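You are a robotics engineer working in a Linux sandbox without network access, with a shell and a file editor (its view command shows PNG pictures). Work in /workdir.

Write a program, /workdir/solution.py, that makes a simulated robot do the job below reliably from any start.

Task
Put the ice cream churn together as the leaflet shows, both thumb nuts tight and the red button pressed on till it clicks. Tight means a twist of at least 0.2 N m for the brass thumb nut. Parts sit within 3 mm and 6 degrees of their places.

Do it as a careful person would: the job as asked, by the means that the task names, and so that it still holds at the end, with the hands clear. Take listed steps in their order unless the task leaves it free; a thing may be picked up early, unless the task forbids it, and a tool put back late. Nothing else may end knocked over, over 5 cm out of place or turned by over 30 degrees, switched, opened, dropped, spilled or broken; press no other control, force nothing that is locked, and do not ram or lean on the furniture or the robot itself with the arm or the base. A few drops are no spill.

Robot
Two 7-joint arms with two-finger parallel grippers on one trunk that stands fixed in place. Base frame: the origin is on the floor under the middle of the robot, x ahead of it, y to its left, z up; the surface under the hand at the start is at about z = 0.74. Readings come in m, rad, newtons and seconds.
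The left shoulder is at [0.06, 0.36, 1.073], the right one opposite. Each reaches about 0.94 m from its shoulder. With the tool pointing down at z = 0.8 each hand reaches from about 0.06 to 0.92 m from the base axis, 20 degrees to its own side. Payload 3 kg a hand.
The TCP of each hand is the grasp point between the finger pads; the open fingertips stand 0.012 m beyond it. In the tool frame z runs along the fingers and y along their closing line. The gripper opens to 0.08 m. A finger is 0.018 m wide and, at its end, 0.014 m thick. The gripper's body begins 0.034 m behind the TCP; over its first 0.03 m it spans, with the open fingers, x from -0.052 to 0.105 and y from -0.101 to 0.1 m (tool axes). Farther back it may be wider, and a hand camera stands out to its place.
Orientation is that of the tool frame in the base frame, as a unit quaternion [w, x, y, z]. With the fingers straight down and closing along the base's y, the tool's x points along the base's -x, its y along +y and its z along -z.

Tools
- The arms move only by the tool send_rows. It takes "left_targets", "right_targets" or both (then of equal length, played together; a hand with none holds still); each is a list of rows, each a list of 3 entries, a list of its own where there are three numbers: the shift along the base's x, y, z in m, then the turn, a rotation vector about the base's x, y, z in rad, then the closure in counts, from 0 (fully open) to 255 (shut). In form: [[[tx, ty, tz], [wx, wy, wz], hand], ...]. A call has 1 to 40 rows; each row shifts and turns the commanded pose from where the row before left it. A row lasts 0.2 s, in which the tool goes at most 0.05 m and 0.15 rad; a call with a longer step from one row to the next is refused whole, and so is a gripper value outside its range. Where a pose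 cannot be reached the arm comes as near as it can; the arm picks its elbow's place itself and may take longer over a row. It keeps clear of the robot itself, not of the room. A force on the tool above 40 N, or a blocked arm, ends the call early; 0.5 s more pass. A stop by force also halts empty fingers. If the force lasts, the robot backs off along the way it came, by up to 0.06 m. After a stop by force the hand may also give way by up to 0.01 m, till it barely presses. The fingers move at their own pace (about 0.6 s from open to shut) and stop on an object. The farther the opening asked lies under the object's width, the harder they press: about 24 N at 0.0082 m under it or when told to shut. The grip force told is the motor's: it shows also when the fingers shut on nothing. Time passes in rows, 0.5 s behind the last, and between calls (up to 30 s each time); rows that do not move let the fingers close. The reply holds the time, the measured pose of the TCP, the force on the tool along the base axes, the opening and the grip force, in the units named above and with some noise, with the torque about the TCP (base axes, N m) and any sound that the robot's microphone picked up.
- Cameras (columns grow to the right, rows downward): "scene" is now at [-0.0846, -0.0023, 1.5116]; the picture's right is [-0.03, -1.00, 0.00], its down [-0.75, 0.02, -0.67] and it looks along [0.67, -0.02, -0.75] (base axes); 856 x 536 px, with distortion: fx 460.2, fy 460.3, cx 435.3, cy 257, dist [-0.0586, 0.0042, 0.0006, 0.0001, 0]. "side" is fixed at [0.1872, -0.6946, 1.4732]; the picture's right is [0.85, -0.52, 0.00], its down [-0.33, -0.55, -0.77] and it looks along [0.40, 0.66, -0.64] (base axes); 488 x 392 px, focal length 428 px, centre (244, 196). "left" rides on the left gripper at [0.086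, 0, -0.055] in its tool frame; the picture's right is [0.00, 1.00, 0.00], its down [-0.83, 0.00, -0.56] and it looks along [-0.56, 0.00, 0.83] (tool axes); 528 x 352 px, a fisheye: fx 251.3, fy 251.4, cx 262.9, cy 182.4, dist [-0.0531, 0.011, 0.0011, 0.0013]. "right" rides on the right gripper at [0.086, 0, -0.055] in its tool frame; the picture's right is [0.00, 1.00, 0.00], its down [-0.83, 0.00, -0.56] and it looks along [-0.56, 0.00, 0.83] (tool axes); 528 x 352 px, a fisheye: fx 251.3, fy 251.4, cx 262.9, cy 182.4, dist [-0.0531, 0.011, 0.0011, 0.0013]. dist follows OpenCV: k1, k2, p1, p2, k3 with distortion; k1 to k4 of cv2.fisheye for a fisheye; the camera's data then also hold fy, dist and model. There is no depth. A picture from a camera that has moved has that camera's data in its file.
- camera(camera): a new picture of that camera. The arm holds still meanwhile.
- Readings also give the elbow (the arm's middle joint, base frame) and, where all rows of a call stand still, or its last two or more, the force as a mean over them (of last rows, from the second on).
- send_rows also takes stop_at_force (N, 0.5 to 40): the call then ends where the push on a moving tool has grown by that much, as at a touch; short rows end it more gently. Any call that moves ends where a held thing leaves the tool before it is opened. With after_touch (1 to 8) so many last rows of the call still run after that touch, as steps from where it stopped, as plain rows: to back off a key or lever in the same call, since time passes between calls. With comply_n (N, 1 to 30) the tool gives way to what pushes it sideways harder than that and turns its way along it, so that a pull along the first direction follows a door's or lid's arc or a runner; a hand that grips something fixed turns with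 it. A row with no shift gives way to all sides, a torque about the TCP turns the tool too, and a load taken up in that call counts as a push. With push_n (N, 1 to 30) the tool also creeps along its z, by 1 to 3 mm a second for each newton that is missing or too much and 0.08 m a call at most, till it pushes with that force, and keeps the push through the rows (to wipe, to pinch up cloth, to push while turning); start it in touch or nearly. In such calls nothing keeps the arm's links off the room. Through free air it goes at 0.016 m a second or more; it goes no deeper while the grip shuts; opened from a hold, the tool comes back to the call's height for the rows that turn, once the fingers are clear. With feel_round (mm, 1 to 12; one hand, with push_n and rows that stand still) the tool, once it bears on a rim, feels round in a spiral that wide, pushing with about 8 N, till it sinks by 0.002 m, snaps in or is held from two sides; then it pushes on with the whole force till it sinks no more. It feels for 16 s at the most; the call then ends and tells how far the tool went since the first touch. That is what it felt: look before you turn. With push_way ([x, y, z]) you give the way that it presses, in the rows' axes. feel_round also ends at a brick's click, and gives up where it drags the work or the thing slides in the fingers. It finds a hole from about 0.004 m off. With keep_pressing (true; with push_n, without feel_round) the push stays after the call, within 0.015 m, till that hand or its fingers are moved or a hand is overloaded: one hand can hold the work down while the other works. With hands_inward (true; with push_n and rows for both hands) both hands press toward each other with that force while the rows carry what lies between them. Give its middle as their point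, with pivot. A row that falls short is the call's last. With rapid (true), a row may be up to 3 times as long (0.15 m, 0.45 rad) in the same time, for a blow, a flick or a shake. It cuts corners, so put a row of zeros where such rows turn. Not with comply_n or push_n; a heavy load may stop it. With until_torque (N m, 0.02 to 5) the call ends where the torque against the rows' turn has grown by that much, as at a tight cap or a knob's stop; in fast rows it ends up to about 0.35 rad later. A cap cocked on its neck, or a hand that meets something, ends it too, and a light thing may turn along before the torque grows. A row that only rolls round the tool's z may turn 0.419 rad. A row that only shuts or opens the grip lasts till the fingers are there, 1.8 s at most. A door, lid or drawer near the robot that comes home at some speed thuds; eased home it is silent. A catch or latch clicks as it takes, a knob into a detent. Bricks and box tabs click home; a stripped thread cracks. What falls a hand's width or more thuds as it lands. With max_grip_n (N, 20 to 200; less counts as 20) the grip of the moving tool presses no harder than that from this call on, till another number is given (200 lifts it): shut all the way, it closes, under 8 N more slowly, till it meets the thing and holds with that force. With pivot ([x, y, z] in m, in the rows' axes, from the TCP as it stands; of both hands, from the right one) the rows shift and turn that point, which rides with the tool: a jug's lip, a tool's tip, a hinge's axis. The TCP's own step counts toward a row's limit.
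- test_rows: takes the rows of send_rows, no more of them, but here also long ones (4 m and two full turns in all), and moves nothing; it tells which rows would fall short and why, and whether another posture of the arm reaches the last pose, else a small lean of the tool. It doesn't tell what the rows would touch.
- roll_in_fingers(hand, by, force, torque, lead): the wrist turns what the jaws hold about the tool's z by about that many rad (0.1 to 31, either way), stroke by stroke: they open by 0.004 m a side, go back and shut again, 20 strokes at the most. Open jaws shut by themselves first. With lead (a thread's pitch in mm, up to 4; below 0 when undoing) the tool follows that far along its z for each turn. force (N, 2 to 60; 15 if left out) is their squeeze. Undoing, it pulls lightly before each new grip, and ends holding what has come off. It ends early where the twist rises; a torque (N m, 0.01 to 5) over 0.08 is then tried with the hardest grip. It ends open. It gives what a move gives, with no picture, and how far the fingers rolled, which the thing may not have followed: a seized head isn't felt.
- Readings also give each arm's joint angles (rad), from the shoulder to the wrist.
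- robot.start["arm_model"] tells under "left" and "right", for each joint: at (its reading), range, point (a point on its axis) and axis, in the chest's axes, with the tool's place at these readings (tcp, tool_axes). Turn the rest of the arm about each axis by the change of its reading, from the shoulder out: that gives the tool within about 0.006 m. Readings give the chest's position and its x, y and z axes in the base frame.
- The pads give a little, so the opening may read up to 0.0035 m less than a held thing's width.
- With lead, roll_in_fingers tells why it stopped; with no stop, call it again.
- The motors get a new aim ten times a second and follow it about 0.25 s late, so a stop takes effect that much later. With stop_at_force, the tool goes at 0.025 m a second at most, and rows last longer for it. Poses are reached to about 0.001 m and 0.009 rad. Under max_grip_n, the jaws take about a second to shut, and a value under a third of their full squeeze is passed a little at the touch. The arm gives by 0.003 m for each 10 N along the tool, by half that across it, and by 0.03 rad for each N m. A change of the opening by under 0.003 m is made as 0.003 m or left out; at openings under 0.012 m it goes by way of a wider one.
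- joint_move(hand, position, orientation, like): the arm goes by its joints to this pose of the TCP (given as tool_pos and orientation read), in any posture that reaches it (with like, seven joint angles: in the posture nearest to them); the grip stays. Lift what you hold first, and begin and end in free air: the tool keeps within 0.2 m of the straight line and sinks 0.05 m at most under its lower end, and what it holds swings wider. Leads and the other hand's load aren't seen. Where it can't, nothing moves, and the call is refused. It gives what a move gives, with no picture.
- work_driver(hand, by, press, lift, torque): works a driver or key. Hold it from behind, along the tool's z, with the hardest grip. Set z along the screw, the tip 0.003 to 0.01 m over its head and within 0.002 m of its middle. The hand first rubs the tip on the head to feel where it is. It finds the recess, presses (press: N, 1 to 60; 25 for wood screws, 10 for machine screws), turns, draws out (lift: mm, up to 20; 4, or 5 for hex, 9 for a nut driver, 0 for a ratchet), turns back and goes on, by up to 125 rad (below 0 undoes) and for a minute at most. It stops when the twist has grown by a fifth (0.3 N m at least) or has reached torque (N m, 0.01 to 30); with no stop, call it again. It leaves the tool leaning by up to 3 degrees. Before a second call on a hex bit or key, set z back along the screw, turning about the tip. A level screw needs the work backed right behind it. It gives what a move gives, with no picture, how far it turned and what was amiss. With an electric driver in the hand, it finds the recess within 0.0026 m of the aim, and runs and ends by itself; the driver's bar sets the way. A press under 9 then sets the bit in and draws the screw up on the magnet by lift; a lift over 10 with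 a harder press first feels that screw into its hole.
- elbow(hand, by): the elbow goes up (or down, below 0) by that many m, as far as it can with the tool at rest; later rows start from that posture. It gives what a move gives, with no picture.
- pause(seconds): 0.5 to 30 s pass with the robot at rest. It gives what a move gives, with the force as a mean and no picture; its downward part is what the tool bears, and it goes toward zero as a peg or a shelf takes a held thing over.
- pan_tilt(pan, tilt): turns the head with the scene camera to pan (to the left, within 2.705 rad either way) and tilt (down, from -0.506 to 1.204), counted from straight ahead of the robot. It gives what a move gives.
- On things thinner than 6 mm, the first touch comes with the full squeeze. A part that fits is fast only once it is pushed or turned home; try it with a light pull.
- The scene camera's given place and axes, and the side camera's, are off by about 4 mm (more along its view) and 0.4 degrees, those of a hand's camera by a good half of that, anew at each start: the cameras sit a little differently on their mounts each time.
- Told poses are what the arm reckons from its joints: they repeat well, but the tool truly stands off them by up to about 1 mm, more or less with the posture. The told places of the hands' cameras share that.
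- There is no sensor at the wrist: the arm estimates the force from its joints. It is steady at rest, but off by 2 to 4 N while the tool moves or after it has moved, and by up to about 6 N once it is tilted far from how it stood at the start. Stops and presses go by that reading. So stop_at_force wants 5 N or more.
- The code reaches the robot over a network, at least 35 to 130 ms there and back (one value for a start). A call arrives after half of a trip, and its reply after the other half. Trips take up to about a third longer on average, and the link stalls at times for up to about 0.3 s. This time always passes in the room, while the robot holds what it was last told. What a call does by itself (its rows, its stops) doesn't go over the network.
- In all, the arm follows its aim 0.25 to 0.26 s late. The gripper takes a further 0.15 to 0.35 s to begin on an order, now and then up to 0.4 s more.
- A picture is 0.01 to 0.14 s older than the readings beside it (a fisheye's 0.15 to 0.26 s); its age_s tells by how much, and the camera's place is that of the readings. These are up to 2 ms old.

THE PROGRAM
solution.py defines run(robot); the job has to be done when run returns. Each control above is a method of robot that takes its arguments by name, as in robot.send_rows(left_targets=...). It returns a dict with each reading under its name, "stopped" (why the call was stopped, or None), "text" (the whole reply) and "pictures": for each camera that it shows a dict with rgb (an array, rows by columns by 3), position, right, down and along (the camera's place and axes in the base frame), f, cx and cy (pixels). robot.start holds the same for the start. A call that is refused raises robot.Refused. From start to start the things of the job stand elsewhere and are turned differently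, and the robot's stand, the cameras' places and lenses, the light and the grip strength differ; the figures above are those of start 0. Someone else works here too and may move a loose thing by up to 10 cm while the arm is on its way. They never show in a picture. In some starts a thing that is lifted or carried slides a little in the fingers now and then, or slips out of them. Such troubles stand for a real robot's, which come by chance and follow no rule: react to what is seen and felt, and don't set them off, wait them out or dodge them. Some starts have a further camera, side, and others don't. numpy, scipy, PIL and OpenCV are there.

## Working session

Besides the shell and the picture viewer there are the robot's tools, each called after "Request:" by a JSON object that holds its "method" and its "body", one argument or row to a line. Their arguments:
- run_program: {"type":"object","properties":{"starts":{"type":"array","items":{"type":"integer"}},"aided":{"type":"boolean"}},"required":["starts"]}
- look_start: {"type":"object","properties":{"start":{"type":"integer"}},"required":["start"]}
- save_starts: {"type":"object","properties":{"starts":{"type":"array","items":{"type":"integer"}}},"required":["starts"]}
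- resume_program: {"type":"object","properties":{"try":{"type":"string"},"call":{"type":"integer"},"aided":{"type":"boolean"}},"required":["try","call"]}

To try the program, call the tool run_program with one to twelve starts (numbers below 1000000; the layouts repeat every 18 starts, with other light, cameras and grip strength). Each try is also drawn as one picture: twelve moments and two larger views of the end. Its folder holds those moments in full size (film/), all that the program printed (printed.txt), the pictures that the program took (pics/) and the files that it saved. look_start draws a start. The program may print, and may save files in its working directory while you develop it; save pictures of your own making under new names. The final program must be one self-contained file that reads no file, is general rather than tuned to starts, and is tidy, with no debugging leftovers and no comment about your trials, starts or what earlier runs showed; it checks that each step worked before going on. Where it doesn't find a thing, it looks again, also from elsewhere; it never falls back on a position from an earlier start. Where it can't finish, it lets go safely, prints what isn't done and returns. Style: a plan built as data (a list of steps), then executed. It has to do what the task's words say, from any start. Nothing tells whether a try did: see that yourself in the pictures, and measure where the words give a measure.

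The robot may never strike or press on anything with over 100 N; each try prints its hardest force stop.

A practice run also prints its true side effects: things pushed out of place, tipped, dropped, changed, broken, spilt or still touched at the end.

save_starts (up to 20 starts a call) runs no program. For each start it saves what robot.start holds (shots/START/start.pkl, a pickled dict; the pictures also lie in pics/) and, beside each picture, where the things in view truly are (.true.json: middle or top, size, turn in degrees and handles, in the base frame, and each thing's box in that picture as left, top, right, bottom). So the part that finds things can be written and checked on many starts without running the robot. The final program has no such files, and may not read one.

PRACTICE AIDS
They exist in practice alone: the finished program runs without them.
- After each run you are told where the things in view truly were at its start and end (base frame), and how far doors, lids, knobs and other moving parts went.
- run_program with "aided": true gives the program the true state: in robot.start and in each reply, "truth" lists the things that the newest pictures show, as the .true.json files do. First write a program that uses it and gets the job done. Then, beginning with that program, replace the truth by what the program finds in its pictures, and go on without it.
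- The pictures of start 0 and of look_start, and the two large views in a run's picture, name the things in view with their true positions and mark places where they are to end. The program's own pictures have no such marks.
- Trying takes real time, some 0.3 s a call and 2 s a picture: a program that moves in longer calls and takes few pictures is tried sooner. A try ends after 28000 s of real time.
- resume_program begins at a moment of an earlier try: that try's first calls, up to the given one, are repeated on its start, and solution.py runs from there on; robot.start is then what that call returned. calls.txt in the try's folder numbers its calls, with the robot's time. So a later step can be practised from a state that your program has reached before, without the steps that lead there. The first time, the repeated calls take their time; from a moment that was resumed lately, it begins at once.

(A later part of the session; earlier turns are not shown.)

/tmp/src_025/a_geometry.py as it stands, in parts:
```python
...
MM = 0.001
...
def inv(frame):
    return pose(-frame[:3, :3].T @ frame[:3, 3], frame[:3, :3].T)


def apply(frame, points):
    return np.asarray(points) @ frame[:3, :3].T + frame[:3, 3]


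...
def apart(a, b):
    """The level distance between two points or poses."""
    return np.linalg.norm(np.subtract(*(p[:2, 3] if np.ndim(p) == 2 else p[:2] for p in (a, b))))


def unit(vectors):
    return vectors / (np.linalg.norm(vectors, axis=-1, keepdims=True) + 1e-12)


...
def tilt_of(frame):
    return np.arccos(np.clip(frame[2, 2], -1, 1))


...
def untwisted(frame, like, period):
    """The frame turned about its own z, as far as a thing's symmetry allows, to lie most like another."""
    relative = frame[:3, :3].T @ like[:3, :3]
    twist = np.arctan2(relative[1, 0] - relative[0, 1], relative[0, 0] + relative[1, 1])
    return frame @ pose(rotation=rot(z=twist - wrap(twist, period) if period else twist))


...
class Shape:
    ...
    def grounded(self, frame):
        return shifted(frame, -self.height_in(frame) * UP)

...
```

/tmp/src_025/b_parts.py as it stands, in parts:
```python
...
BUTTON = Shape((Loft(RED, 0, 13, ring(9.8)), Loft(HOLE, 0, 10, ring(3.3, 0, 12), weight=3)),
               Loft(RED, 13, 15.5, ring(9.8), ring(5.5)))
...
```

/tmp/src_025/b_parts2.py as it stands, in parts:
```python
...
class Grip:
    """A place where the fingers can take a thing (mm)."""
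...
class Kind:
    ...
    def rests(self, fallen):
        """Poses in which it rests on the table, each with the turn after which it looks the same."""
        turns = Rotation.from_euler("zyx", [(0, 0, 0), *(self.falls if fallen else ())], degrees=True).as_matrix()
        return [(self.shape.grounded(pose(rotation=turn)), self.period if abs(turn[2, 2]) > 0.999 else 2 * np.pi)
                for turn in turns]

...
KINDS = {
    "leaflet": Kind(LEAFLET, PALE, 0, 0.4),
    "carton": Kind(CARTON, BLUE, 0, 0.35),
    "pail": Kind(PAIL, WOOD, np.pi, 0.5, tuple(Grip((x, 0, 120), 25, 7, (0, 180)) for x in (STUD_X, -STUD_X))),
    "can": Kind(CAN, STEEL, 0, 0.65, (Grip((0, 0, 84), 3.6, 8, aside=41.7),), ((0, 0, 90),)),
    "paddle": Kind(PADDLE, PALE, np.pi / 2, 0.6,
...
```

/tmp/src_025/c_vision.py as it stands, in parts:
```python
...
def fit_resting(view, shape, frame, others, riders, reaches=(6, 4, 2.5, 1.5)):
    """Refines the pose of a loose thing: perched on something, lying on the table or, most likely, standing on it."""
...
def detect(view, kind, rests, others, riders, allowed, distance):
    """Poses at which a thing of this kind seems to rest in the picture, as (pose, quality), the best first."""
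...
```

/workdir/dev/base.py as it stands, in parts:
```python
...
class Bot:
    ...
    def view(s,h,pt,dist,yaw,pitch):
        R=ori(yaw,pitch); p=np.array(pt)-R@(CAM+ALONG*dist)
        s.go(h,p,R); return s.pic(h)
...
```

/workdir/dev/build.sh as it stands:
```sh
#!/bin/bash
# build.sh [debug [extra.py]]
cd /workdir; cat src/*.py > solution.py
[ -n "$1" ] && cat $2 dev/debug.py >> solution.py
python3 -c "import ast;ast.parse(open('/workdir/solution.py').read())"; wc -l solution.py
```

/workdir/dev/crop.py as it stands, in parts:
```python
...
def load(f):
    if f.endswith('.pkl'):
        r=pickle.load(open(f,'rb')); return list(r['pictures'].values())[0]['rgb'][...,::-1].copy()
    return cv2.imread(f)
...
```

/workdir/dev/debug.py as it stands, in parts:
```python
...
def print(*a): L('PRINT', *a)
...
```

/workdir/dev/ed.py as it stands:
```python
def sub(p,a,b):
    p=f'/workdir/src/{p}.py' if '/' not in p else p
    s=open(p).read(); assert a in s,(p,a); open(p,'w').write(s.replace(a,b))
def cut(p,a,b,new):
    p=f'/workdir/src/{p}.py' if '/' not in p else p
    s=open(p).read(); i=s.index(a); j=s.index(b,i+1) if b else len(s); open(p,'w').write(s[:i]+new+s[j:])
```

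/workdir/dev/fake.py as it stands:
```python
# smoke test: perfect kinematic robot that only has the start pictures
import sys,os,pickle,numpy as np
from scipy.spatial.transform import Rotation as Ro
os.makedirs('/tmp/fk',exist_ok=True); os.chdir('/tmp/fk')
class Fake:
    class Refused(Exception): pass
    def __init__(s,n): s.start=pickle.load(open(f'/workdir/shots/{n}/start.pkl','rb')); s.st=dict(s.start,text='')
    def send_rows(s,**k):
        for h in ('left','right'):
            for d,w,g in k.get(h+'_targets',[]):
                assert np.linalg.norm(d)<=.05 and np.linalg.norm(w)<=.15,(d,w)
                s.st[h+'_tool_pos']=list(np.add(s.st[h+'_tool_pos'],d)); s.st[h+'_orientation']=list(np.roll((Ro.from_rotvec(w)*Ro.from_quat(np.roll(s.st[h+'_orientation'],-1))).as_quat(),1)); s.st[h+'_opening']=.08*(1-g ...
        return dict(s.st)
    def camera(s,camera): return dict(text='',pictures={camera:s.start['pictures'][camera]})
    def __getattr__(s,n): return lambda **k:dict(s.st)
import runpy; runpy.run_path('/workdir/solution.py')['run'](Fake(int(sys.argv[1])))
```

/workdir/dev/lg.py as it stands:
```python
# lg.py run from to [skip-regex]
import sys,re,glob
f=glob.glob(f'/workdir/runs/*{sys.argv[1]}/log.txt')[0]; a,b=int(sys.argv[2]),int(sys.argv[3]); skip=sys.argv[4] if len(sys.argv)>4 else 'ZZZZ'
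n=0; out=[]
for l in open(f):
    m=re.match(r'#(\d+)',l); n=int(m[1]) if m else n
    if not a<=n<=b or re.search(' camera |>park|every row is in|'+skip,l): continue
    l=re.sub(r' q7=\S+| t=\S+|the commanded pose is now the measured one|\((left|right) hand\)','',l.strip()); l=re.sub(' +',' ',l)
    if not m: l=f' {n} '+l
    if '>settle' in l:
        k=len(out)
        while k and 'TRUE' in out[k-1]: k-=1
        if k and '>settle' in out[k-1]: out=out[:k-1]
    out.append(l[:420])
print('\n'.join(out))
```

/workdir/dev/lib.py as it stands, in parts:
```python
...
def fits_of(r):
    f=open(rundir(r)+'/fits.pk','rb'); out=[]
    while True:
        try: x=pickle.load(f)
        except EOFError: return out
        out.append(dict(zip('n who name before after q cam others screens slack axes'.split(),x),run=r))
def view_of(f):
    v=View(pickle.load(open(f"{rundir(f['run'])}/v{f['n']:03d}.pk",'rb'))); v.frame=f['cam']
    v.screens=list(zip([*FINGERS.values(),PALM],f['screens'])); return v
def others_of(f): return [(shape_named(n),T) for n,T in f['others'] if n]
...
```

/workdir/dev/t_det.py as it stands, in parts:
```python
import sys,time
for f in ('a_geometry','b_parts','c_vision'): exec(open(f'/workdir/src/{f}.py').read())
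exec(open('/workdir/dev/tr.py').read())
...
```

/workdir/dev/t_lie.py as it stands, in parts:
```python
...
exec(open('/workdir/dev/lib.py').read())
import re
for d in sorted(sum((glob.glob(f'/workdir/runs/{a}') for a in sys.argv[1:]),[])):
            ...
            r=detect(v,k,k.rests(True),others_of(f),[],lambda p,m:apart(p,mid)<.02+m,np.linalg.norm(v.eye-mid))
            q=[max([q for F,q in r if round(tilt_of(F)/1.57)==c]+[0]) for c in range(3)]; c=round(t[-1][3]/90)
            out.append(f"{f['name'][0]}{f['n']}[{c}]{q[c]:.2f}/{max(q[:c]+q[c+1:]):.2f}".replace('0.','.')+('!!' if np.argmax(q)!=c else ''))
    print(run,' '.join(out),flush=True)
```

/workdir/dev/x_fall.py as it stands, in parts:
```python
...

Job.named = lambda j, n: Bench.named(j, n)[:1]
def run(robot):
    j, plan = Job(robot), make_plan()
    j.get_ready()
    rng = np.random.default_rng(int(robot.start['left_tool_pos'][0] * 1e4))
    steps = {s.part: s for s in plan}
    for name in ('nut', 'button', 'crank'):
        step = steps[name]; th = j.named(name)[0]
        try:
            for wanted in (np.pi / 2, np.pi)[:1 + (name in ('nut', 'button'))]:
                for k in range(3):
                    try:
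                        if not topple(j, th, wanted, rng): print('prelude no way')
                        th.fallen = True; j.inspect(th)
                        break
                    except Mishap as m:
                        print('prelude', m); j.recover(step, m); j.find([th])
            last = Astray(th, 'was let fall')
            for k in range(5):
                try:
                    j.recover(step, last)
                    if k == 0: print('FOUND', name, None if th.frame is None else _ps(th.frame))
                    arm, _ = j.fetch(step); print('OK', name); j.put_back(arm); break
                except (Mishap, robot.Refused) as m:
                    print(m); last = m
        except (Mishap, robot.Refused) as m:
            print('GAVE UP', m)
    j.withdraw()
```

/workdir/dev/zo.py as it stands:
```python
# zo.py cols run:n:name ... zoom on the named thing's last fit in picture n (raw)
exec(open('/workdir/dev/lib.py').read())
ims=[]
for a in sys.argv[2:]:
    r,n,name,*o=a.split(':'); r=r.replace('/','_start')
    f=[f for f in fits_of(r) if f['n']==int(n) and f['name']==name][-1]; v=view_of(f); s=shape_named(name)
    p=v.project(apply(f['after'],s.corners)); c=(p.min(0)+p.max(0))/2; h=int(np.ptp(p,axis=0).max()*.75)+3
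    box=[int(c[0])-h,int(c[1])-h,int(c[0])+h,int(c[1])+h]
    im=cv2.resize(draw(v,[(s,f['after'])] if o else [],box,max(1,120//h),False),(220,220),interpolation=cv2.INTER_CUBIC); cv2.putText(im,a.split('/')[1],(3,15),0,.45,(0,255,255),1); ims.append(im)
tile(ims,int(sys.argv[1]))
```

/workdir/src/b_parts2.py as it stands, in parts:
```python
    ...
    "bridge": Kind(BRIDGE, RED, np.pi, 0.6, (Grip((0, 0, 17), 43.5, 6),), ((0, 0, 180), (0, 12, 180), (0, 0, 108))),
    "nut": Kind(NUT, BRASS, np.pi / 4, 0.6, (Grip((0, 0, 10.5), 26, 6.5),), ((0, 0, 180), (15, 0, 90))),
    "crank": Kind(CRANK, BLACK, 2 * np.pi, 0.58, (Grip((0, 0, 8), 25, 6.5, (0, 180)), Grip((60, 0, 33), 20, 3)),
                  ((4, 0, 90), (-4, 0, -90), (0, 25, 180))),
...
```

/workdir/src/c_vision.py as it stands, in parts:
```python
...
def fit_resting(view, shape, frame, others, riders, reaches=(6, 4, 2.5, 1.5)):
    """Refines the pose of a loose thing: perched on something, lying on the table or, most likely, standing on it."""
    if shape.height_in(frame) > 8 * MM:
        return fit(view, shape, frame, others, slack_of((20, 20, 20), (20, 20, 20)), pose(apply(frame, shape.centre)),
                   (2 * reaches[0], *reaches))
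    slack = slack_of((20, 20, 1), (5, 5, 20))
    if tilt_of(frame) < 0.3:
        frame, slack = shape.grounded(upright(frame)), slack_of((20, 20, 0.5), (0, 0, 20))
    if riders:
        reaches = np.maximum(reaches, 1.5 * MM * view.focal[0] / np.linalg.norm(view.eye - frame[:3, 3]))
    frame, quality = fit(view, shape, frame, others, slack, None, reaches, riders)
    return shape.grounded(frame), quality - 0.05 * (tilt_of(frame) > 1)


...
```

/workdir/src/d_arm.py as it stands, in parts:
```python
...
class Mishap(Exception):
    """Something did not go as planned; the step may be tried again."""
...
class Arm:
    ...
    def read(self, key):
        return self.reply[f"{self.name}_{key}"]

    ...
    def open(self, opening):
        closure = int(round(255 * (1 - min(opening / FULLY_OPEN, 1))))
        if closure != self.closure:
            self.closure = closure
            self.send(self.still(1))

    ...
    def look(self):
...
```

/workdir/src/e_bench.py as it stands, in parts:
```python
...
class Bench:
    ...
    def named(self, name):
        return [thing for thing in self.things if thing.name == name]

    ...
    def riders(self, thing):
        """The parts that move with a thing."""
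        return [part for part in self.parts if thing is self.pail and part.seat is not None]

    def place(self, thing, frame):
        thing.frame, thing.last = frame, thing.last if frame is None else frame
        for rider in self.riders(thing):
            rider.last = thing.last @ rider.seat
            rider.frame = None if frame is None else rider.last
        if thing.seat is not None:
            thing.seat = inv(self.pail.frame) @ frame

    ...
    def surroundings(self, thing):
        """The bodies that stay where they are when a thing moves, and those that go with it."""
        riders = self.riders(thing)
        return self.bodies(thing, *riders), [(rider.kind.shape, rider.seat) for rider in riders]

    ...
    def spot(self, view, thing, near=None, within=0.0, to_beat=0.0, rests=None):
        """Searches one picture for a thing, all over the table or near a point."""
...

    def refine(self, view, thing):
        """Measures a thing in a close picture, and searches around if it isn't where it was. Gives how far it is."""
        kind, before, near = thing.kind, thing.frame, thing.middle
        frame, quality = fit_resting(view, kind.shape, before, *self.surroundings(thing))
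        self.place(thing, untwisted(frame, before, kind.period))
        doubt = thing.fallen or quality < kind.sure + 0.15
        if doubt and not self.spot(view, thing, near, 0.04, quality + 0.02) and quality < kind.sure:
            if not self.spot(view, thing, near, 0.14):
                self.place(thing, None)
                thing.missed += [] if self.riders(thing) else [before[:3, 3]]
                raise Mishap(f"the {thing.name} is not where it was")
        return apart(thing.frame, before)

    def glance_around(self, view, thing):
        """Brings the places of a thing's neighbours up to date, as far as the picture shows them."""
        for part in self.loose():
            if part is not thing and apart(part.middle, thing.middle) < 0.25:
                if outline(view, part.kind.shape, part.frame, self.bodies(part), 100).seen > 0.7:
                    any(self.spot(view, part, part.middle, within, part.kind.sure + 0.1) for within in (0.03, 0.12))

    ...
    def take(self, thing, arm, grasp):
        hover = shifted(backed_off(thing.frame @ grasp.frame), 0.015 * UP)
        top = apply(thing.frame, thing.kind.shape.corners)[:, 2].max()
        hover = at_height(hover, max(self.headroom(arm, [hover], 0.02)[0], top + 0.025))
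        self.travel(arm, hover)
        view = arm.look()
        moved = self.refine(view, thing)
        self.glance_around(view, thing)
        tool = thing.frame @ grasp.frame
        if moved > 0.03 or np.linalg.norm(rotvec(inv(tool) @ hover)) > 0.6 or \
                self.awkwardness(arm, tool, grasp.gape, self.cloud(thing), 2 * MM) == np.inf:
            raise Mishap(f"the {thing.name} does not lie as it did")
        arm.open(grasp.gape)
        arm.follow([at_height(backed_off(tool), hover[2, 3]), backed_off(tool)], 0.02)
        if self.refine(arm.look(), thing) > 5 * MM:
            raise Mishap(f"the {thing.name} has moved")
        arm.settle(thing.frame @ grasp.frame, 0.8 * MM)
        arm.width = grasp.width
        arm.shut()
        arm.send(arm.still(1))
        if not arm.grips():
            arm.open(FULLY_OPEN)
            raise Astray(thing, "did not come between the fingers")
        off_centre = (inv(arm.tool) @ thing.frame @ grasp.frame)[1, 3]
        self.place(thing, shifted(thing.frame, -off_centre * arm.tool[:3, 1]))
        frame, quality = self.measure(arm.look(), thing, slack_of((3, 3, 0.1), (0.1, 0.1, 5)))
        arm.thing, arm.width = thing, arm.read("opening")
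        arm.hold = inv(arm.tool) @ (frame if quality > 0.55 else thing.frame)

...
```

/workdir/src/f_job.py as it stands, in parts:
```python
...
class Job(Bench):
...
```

```bash
cd /workdir && for a in "5 225 232 crank" "6 182 191 crank" "11 51 62 nut" "10 97 108 button" "11 153 166 button" "5 168 180 button" "6 122 156 button"; do set -- $a; echo "== $1"; python3 dev/lg.py 026_start$1 $2 $3 | grep -E "(refine|detect|TRUE) $4" | sed 's/ d=.*//' | cut -c1-130|head -9; done
```

```text
== 5
 225 detect crank 31.4s 0.66 (558.7,-173.8,14.8) yaw 139.9 tilt 88.3; 0.64 (558.7,-173.8,15.1) yaw 140.0 tilt 88.3
 227 fit refine crank q=0.78 (558.2,-174.5,13.8) yaw 140.2 tilt 87.0
 227 detect crank 6.4s 0.74 (558.1,-175.3,13.0) yaw 139.5 tilt 87.6; 0.73 (558.1,-175.3,13.0) yaw 139.5 tilt 87.6
 230 fit refine crank q=0.58 (557.8,-176.1,11.9) yaw 140.9 tilt 81.0
 230 detect crank 5.9s 0.55 (557.7,-176.1,13.3) yaw 140.9 tilt 81.1; 0.43 (555.4,-183.9,12.9) yaw 134.5 tilt 84.9
 230 detect crank 26.5s 0.55 (557.7,-176.1,13.3) yaw 140.9 tilt 81.1; 0.43 (555.4,-183.9,12.9) yaw 134.5 tilt 84.9
== 6
 182 detect crank 22.9s 0.79 (582.3,-145.5,14.1) yaw -131.6 tilt 88.6; 0.79 (582.3,-145.5,14.0) yaw -131.5 tilt 88.6
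 184 fit refine crank q=0.89 (582.8,-145.4,12.6) yaw -131.1 tilt 86.5
 184 detect crank 10.5s 0.85 (583.3,-145.5,12.9) yaw -131.6 tilt 86.8; 0.85 (583.3,-145.5,12.9) yaw -131.6 tilt 86.8
 187 fit refine crank q=0.68 (583.3,-142.9,10.9) yaw -132.6 tilt 82.9
 187 detect crank 6.4s 0.51 (584.3,-144.8,12.9) yaw -131.7 tilt 86.5; 0.41 (590.2,-147.2,12.9) yaw -135.6 tilt 89.0
 190 fit refine crank q=0.61 (583.5,-144.0,12.2) yaw -131.7 tilt 84.3
 190 detect crank 6.9s 0.35 (586.3,-155.4,12.8) yaw -119.2 tilt 82.6; 0.33 (593.9,-152.8,12.9) yaw -133.2 tilt 88.6
 190 detect crank 29.8s 0.36 (666.5,-205.8,12.9) yaw -102.3 tilt 88.4; 0.33 (593.9,-152.8,12.9) yaw -133.2 tilt 88.6
== 11
 51 TRUE nut (600,-152) z 1..29 yaw -86.0 tilt 22
 52 TRUE nut (600,-144) z -6..28 yaw -93.0 tilt 37
 56 fit refine nut q=0.15 (599.6,-152.3,-0.0) yaw -56.1 tilt 0.0
 56 detect nut 0.7s 0.59 (588.7,-147.5,13.3) yaw 118.4 tilt 92.8; 0.57 (602.4,-140.2,15.4) yaw 7.7 tilt 179.2
 56 detect nut 0.7s 0.59 (588.7,-147.5,13.3) yaw 118.4 tilt 92.8; 0.57 (602.4,-140.2,15.4) yaw 7.7 tilt 179.2
 60 detect nut 0.5s 0.77 (623.2,-136.1,13.5) yaw -62.0 tilt 91.1
 62 fit refine nut q=0.06 (623.7,-134.9,13.4) yaw -60.4 tilt 90.3
 62 detect nut 1.0s 0.46 (599.2,-141.6,0.0) yaw 12.2 tilt 0.0; 0.46 (599.3,-141.6,0.0) yaw 12.8 tilt 0.0
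 62 detect nut 1.3s 0.52 (640.7,-5.8,12.7) yaw 148.2 tilt 85.6; 0.46 (599.2,-141.6,0.0) yaw 12.2 tilt 0.0
== 10
 97 detect button 0.6s 0.95 (574.1,-139.1,10.0) yaw 57.0 tilt 91.1; 0.89 (579.9,-142.7,0.0) yaw -4.3 tilt 0.0
 99 fit refine button q=1.00 (573.3,-139.6,9.2) yaw 61.1 tilt 84.5
 99 detect button 0.5s 0.95 (573.2,-139.5,9.8) yaw 60.9 tilt 84.3; 0.95 (573.2,-139.5,9.8) yaw 60.8 tilt 84.3
 102 fit refine button q=1.00 (573.0,-139.3,9.2) yaw 60.3 tilt 89.0
 102 detect button 0.5s 0.90 (573.0,-139.3,9.8) yaw 60.1 tilt 89.6; 0.90 (573.0,-139.3,9.8) yaw 60.0 tilt 89.6
 104 fit refine button q=0.95 (572.8,-139.8,9.4) yaw 60.6 tilt 89.8
 104 detect button 0.7s 0.94 (583.9,-146.1,9.9) yaw -119.7 tilt 90.5; 0.94 (584.0,-146.1,9.9) yaw -119.6 tilt 90.4
 107 fit refine button q=0.62 (584.0,-145.4,10.0) yaw -119.8 tilt 95.9
 107 detect button 0.7s 0.91 (573.2,-139.2,9.7) yaw 60.3 tilt 83.9; 0.90 (573.2,-139.2,9.7) yaw 60.4 tilt 84.0
== 11
 153 detect button 0.6s 0.98 (356.7,-57.6,0.0) yaw 0.7 tilt 0.0; 0.98 (356.7,-57.6,0.0) yaw 0.8 tilt 0.0
 155 fit refine button q=0.80 (358.9,-56.5,0.6) yaw -4.4 tilt 0.0
 155 detect button 1.0s 0.95 (356.2,-57.6,15.7) yaw 3.1 tilt 177.7; 0.94 (356.2,-57.6,15.7) yaw 1.8 tilt 177.7
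 160 fit refine button q=0.99 (354.4,-56.8,15.5) yaw -0.7 tilt 177.2
 160 detect button 1.0s 0.94 (354.4,-56.9,15.8) yaw 0.6 tilt 177.2; 0.94 (354.3,-56.7,15.7) yaw 7.7 tilt 177.4
 164 fit refine button q=0.99 (355.0,-57.3,15.5) yaw 6.8 tilt 176.6
 164 detect button 0.7s 0.99 (356.6,-58.6,0.0) yaw -11.9 tilt 0.0; 0.97 (356.6,-58.6,0.0) yaw -0.9 tilt 0.0
== 5
 168 fit refine button q=0.14 (550.8,21.5,13.0) yaw 162.5 tilt 72.2
 168 detect button 0.8s 0.95 (559.3,26.0,9.8) yaw -143.8 tilt 84.4; 0.95 (559.4,26.0,9.8) yaw -143.9 tilt 84.6
 170 fit refine button q=1.00 (559.2,26.1,9.0) yaw -145.0 tilt 82.4
 170 detect button 1.0s 0.95 (559.2,26.1,9.8) yaw -145.7 tilt 84.7; 0.93 (559.2,26.1,9.8) yaw -145.6 tilt 84.3
 172 detect button 0.7s 0.89 (555.9,32.1,0.0) yaw 0.5 tilt 0.0; 0.89 (555.8,32.1,0.0) yaw 0.8 tilt 0.0
 174 fit refine button q=0.89 (557.4,29.3,0.3) yaw 7.3 tilt 0.0
 174 detect button 1.0s 0.94 (559.7,26.1,9.8) yaw -145.4 tilt 83.9; 0.94 (559.7,26.1,9.8) yaw -145.4 tilt 83.9
 177 fit refine button q=1.00 (560.4,26.4,9.5) yaw -143.8 tilt 88.0
 177 detect button 0.6s 0.95 (560.3,26.4,9.8) yaw -143.7 tilt 88.7; 0.95 (560.3,26.4,9.8) yaw -143.9 tilt 88.6
== 6
 122 TRUE button (675,-200) z -1..28 yaw -53.0 tilt 106
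 123 TRUE button (681,-203) z -2..21 yaw -98.0 tilt 90
 127 fit refine button q=0.14 (685.5,-204.2,16.5) yaw -128.4 tilt 105.4
 127 detect button 0.7s 0.93 (675.8,-202.5,9.8) yaw 80.8 tilt 88.1; 0.93 (675.8,-202.5,9.8) yaw 80.7 tilt 88.2
 130 fit refine button q=0.97 (677.0,-202.7,9.6) yaw 80.8 tilt 89.0
 130 detect button 0.6s 0.62 (679.0,-202.9,0.0) yaw -6.2 tilt 0.0; 0.60 (679.2,-202.9,0.0) yaw 8.6 tilt 0.0
 133 fit refine button q=0.88 (676.9,-202.8,9.8) yaw 81.3 tilt 89.2
 133 detect button 0.5s 0.85 (677.1,-202.8,9.8) yaw 81.2 tilt 89.3; 0.70 (673.7,-205.2,9.8) yaw 98.5 tilt 89.0
 136 TRUE button (681,-204) z -1..23 yaw -101.0 tilt 90
```

```bash
cd /workdir && python3 dev/zo.py 7 026/5:230:crank 026/5:230:crank:o 026/6:190:crank:o 026/11:56:nut 026/10:99:button 026/10:102:button 026/10:104:button 026/10:107:button 026/11:155:button 026/11:160:button 026/11:164:button 026/5:174:button 026/5:177:button 026/6:150:button
```

```text
(no output)
```

View /workdir/view/a.png

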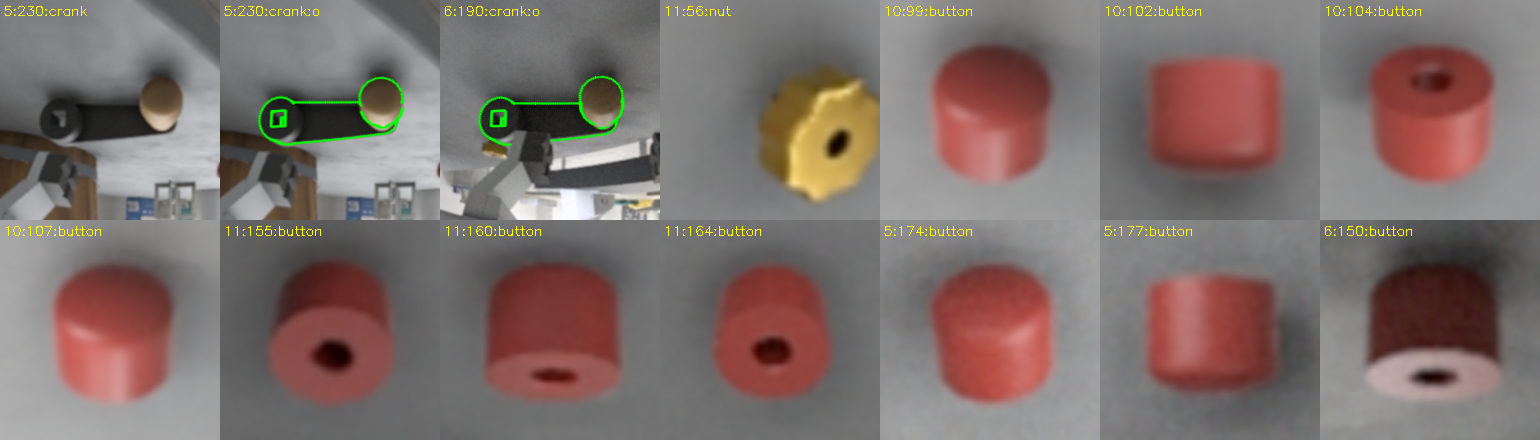

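```bash
cd /workdir && python3 - <<'E'
exec(open('dev/ed.py').read())
sub('c_vision','''    return shape.grounded(frame), quality - 0.05 * (tilt_of(frame) > 1)
''','''    hole = shape is BUTTON and unit(apply(inv(frame), view.eye))[2] < -0.2  # nothing else tells its ends apart
    return shape.grounded(frame), quality - 0.05 * (tilt_of(frame) > 0.3) + 0.15 * hole
''')
sub('b_parts2','''(Grip((0, 0, 10.5), 26, 6.5),), ((0, 0, 180), (15, 0, 90))),''','''(Grip((0, 0, 10.5), 26, 6.5),),
                ((0, 0, 180), (15, 0, 90), (15, 0, 37))),''')
cut('e_bench','    def refine(self','    def glance_around','''    def refine(self, view, thing):
        """Measures a thing in a close picture, and searches around if it isn't where it was. Gives how far it is."""
        kind, before, near = thing.kind, thing.frame, thing.middle
        frame, quality = fit_resting(view, kind.shape, before, *self.surroundings(thing))
        self.place(thing, untwisted(frame, before, kind.period))
        doubt = thing.fallen or quality < kind.sure + 0.15
        if doubt and not self.spot(view, thing, near, 0.04, quality + 0.02) and quality < kind.sure:
            if not self.spot(view, thing, near, 0.14) and quality < kind.sure - 0.15 * thing.toppled:
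                self.place(thing, None)
                thing.missed += [] if self.riders(thing) else [before[:3, 3]]
                raise Mishap(f"the {thing.name} is not where it was")
        return np.linalg.norm(apply(thing.frame, kind.shape.corners) - apply(before, kind.shape.corners), axis=1).max()

''')
sub('e_bench','self.refine(arm.look(), thing) > 5 * MM','self.refine(arm.look(), thing) > 8 * MM')
E
sed -i 's/round(tilt_of(F)\/1.57)==c\]+\[0\]) for c in range(3)\]; c=round(t\[-1\]\[3\]\/90)/cls(np.degrees(tilt_of(F)))==c]+[0]) for c in range(4)]; c=cls(t[-1][3])/; s/^import re$/import re\ncls=lambda t:int(np.argmin(abs(np.array([0,90,180,37])-t)))/' dev/t_lie.py; sed -i "s/print(run,' '.join(out),flush=True)/print(run,len(out),' '.join(o for o in out if '!!' in o),flush=True)/" dev/t_lie.py
(python3 dev/t_lie.py '026_*' > /tmp/s1.txt 2>&1 & python3 dev/t_lie.py '025_*' > /tmp/s2.txt 2>&1; wait); cat /tmp/s1.txt /tmp/s2.txt
```

```text
026_start0 24 b175[1].95/.97!!
026_start10 13 
026_start11 15 n40[1].55/.56!! b149[1].66/.79!!
026_start2 15 n11[0].84/.90!! n14[0].84/.86!! n53[0].81/.82!!
026_start3 37 n136[1].51/.54!!
026_start5 19 n29[0].89/.93!! n51[1].52/.55!!
026_start6 18 b91[1].63/1.08!! b130[1].47/.70!!
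026_start9 17 
025_start18 10 
025_start19 6 
025_start21 8 
025_start22 6 
025_start23 4 
025_start25 4 
025_start28 6 
025_start30 4 
025_start31 7 n165[0].00/.42!!
025_start32 18 n305[1].13/.46!!
025_start34 11 n250[0].22/.51!!
025_start35 9 
```

```bash
cd /workdir && cat > /tmp/t_n.py <<'E'
exec(open('/workdir/dev/lib.py').read())
for run,ns in (('026_start2',(11,14,53)),('026_start5',(29,)),('026_start11',(56,62)),('026_start6',(91,))):
  for f in fits_of(run):
    if f['n'] in ns and f['who']=='refine':
        k=KINDS[f['name']]; mid=apply(f['before'],k.shape.centre); v=view_of(f)
        r=detect(v,k,k.rests(True),others_of(f),[],lambda p,m:apart(p,mid)<.04+m,np.linalg.norm(v.eye-mid))
        print(run,f['n'],'%.2f'%f['q'],[(round(q,2),round(np.degrees(tilt_of(F)))) for F,q in r[:9]])
E
python3 /tmp/t_n.py; python3 dev/zo.py 7 026/2:11:nut 026/2:11:nut:o 026/2:14:nut:o 026/2:53:nut:o 026/5:29:nut 026/5:29:nut:o 026/11:40:nut:o
```

```text
026_start2 11 0.09 [(np.float64(0.9), 177), (np.float64(0.89), 177), (np.float64(0.89), 177), (np.float64(0.84), 0), (np.float64(0.83), 0), (np.float64(0.82), 0), (np.float64(0.64), 0), (np.float64(0.5), 43), (np.float64(0.47), 43)]
026_start2 14 0.82 [(np.float64(0.86), 179), (np.float64(0.85), 178), (np.float64(0.84), 0), (np.float64(0.83), 0), (np.float64(0.83), 0), (np.float64(0.82), 0), (np.float64(0.57), 179), (np.float64(0.52), 20), (np.float64(0.48), 40)]
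026_start2 53 0.81 [(np.float64(0.82), 169), (np.float64(0.81), 0), (np.float64(0.8), 0), (np.float64(0.8), 170), (np.float64(0.8), 0), (np.float64(0.79), 0), (np.float64(0.78), 178), (np.float64(0.56), 95), (np.float64(0.56), 32)]
026_start5 29 0.87 [(np.float64(0.93), 179), (np.float64(0.93), 179), (np.float64(0.89), 0), (np.float64(0.88), 0), (np.float64(0.7), 18), (np.float64(0.45), 39), (np.float64(0.41), 26), (np.float64(0.34), 93), (np.float64(0.26), 92)]
026_start11 56 0.15 [(np.float64(0.87), 40), (np.float64(0.84), 40), (np.float64(0.77), 35), (np.float64(0.6), 93), (np.float64(0.57), 93), (np.float64(0.57), 177), (np.float64(0.56), 93), (np.float64(0.55), 179), (np.float64(0.52), 0)]
026_start11 62 0.06 [(np.float64(0.69), 38), (np.float64(0.68), 38), (np.float64(0.46), 0), (np.float64(0.46), 0), (np.float64(0.43), 0), (np.float64(0.4), 94), (np.float64(0.37), 174), (np.float64(0.37), 177), (np.float64(0.36), 174)]
026_start6 91 0.00 [(np.float64(1.08), 178), (np.float64(1.08), 178), (np.float64(0.9), 0), (np.float64(0.88), 0), (np.float64(0.63), 82), (np.float64(0.58), 83), (np.float64(0.47), 86), (np.float64(0.34), 172), (np.float64(0.26), 0)]
```

View /workdir/view/a.png

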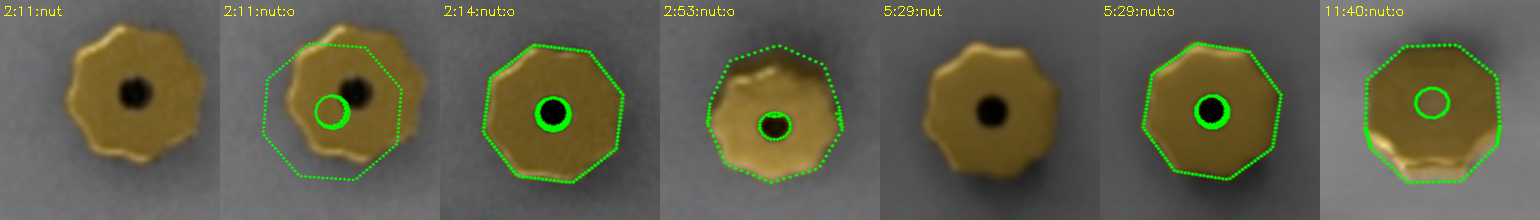

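```bash
cd /workdir && sed -i 's/near, 0.04, quality + 0.02)/near, 0.04, quality + 0.05)/' src/e_bench.py && cat dev/sl.py | head -20; python3 dev/sl.py 015 018 020 025 026 2>&1 | cut -c1-200 | head -40
```

```text
# sl.py NNN.. : true slide (mm down, tilt) of the held thing after each carry
import sys,glob,re
for d in sorted(sum((glob.glob(f'/workdir/runs/{b}_*') for b in sys.argv[1:]),[]),key=lambda d:int(d.split('start')[1])):
    L=open(d+'/log.txt').read().split('\n'); out=[]; name=None
    for i,l in enumerate(L):
        m=re.match(r'#(\d+).* t=\S+ \(([-\d.]+),([-\d.]+),([-\d.]+)\).* o=([\d.]+) g=([\d.]+)',l)
        if m: last=m
        k=re.match(r'\s+fit take (\w+)',l)
        if k: name=k[1]; z0=float(last[4]); o0=float(last[5])
        if m and name and 'travel {' in l:
            for t in L[i+1:i+8]:
                if t.startswith('#'): break
                t=re.search(rf'TRUE {name} \((-?\d+),(-?\d+)\) z (-?\d+)\.\.(\d+) yaw \S+ tilt (\d+)',t)
                if t:
                    H=dict(can=88.5,paddle=163,lid=28,bridge=26,nut=16,crank=44,button=16,pail=150)[name]
                    s=float(m[4])-z0-((int(t[3])+int(t[4]))/2-H/2)
                    q=[x.split('q=')[1][1:4] for x in L[i+1:i+14] if 'fit check_hold' in x][:2]
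                    out.append(name[:3]+('DROP' if 'left the tool' in l else f' @{m[1]} {s:.0f}mm {t[5]}deg o{float(m[5])-o0:+.1f} q{"".join(q)}' if abs(s)>1.5 or int(t[5])>1 else q[0] if q else '')); break
            name=None
    print(d.split('/')[-1],'; '.join(out))
015_start0 can.75; pad.94
018_start0 can.75; pad.92; lid.95; bri @94 6mm 1deg o-0.6 q.18.91; nut.70; nut.66; nutDROP
020_start0 can.81; pad @41 -0mm 2deg o+0.0 q.85.96; lid.95; bri.86; nut @117 3mm 1deg o+0.0 q.63.80; nut.82; nut.78; cra.65; but.61; but.60
026_start0 nut @18 -4mm 75deg o+0.0 q.71.73; nut @40 -18mm 167deg o+0.0 q.58.86; nut @70 -6mm 107deg o+0.0 q.73.74; nutDROP; nut @121 -9mm 106deg o+0.0 q.65.73; nut.88; but @164 -7mm 75deg o+0.0 q.63.
015_start1 can.71; pad.92; lid.92; bri.80; nut.73; nut.88; cra.79
018_start1 can.73; pad.93; lid.98; bri.76; nut.77; nut.82; cra.78; cra.78; but.52; but.58
015_start2 can.67; pad.78; lid.93; bri.83; nut.68
018_start2 can.73; pad.91; lid.92; bri.88; nut.69; nut.91; cra.91; cra.91; cra.92; cra.92; cra.66; cra.73; cra.67; but.55; but.54
020_start2 can.84; pad.94; lid.94; bri.87; nut.72; nut.90; cra.91; but.57
026_start2 nut @19 -6mm 75deg o+0.0 q.66.66; nut @45 -8mm 18deg o+0.0 q.49.74; nut.69; but @84 -6mm 75deg o+0.0 q.72.71; but @110 -5mm 10deg o+0.0 q.72.72; but.51; cra @148 -16mm 75deg o+0.0 q.81.85; 
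015_start3 
018_start3 can.73; pad.81; lid.97; briDROP; bri.93; bri.91; nut.40; nut.71; nut.80; cra.62; but.32
026_start3 nutDROP; nut @55 -5mm 75deg o+0.0 q.55.71; nutDROP; nut @111 -7mm 106deg o+0.0 q.71.66; nut @146 -11mm 163deg o-0.2 q.58.72; nutDROP; nut @191 -7mm 105deg o+0.0 q.82.86; nut @215 -6mm 18deg
015_start4 can.67; pad.95; lid.92; bri @96 1mm 2deg o+0.0 q.83; bri.72; nut.75; nut.65; cra.89; cra.53; but.74; but.64
018_start4 can.72; pad.94; lid.94; bri.89; bri.62; nut.60; nut.70; cra.90; cra.72; but.36
015_start5 can.75; pad.65
018_start5 can.77; pad.88; pad.78; lid.92; bri.85; nut @156 0mm 2deg o+0.0 q.70.75; nut.71; cra.82; cra.84; but.51
026_start5 nut @34 -6mm 75deg o+0.0 q.58.57; nut @58 -14mm 162deg o+0.0 q.83.82; nut @95 -8mm 105deg o+0.0 q.63.74; nut @120 -8mm 21deg o+0.0 q.61.63; nut.70; but @160 -6mm 75deg o+0.0 q.53.63; cra @2
020_start6 can.74; pad.96; lid.95; bri.71; nut.57; nut.83; cra.58; but.63
026_start6 nut @17 -4mm 75deg o+0.0 q.68.73; nut @44 -7mm 15deg o+0.0 q.64.72; nut.69; but @83 -7mm 75deg o+0.0 q.73.72; but @119 -5mm 106deg o+0.0 q.46.56; but @139 -2mm 165deg o-0.2 q.53.91; cra @17
015_start7 can.70; pad.79; lid @68 10mm 0deg o-0.8 q.91.93; bri.85; bri.83; nut.78; nut.69; nut.69; cra.82; but.56
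018_start7 can @19 3mm 2deg o-0.2 q.67.78; pad.90; lid.91; briDROP; bri.90; nut.48; nut.70; nutDROP; nut.74; cra.85; cra.88; cra.90; cra @778 2mm 4deg o+0.0 q.63.94; but.53
020_start7 canDROP; can.82; pad.95; lid.94; bri.90; bri.86; nut @171 2mm 0deg o+0.0 q.47.64; nut.83; cra.73; cra.83; but.59
020_start8 can @19 6mm 1deg o-0.4 q.53.87; pad.95; lid.95; bri.91; bri @108 4mm 0deg o-0.5 q.57.89; nut.80; nut.82; cra.89; cra.78; but.59
020_start9 can.76; pad.97; lid.85; bri.78; nut @120 3mm 0deg o-0.2 q.43.70; nut.83; craDROP; cra.87; cra.51; but.63
026_start9 nut @23 -6mm 75deg o+0.0 q.57.68; nut @53 -8mm 16deg o+0.0 q.53.61; nut.83; but @93 -8mm 75deg o+0.0 q.61.62; but @119 -10mm 12deg o+0.0 q.48.58; but.67; cra @157 -2mm 75deg o+0.0 q.88.89; 
020_start10 can.78; pad.88; lid.95; bri.92; bri.60; nut.66; nut.77; nut.86; cra.77; cra.75; but.52
026_start10 nut @18 -6mm 75deg o+0.0 q.51.80; nut @44 -7mm 15deg o+0.0 q.70.63; nut.77; but @82 -7mm 75deg o+0.0 q.75.83; cra @135 -3mm 75deg o+0.0 q.62.89; cra @161 18mm 12deg o+0.0 q.95.96; cra.91
020_start11 can.79; pad.86; lid.93; bri.95; nut.50; nut.69; nut.79; cra.57; but.48
026_start11 nut @23 -4mm 75deg o+0.0 q.61.69; nut @48 -9mm 22deg o+0.0 q.62.69; but @141 -8mm 75deg o+0.0 q.69.71; cra @199 -19mm 75deg o+0.0 q.72.72; cra @223 14mm 14deg o+0.0 q.86.94; cra.92
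015_start12 can.82; pad.74; pad.90; lid.94
018_start12 can.67; pad @60 16mm 1deg o-0.6 q.48.70; pad.95; lid @104 6mm 1deg o-0.3 q.29.99; bri.81; nut.68; nut.80; cra.79; cra @520 1mm 3deg o+0.0 q.68.88; but.57; but.26
020_start12 can.82; pad.88; pad.83; lid.94; lid.45; bri @153 2mm 0deg o-0.3 q.45.84; nut.74; nut.75; craDROP; cra.79; but.67; but.29
015_start13 can.74
018_start13 can @33 5mm 1deg o-0.3 q.17.78; pad.83; lid.93; lid.89; bri.95; bri.78; nut.72; nut @291 2mm 0deg o+0.0 q.55.69; craDROP; cra.83; cra.59; but.32
015_start14 can.72; pad.94
018_start14 can @20 2mm 1deg o-0.3 q.70.68; pad @47 14mm 4deg o-0.8 q.48.49; pad @193 15mm 3deg o-0.8 q.36.46; pad @346 16mm 1deg o-0.8 q.36.58; pad.94; lid.97; bri.83; bri.84; nut.67; nut.60; nut.61;
020_start15 can.81; pad.95; lid @71 8mm 0deg o-0.5 q.11.98; bri.91; nut.77; nut.61; nut.55; cra @380 2mm 4deg o+0.0 q.70.96; but.40
015_start16 can.67; pad.72; lid.83; lidDROP; lid.99; bri @131 7mm 1deg o-0.7 q.83.84; nut.73
018_start16 can.69; pad.83; lid.80; bri.85; nut.75; nut.72
```

```bash
cd /workdir && python3 - <<'E'
exec(open('dev/ed.py').read())
sub('/workdir/dev/x_fall.py','''Job.named = lambda j, n: Bench.named(j, n)[:1]
def run(robot):
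''','''_whole = run
def run(robot):
    import pickle
    if not any(np.allclose(pickle.load(open(f'/workdir/shots/{n}/start.pkl', 'rb'))['pictures']['scene']['position'], robot.start['pictures']['scene']['position'], atol=2e-4) for n in (3, 5, 6, 10, 11)): return _whole(robot)
    Job.named = lambda j, n: Bench.named(j, n)[:1]
''')
sub('/workdir/dev/x_fall.py',"('nut', 'button', 'crank')","('button', 'crank', 'nut')")
sub('/workdir/dev/x_fall.py',"for k in range(5):","for k in range(7):")
E
dev/build.sh debug dev/x_fall.py && for n in 2 3; do timeout 60 python3 dev/fake.py $n >/dev/null 2>&1; grep -E "PRINT|Error|END" /tmp/fk/log.txt | sort | uniq -c | head -5; done
```

```text
1790 solution.py
      4 PRINT can: the can did not come between the fingers
      1 END cpu 23.759153493
```

```bash
cd /workdir && tail -12 /tmp/fk/log.txt | cut -c1-200
```

```text
    ~~~~~~~~~~~^^
  File "/workdir/solution.py", line 1360, in get_ready
    self.make_room()
    ~~~~~~~~~~~~~~^^
  File "/workdir/solution.py", line 1401, in make_room
    self.take(pail, arm, transfer.grasp)
    ~~~~~~~~~^^^^^^^^^^^^^^^^^^^^^^^^^^^
  File "/workdir/solution.py", line 1188, in take
    raise Astray(thing, "did not come between the fingers")
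<run_path>.Astray: the pail did not come between the fingers

END cpu 23.759153493
```

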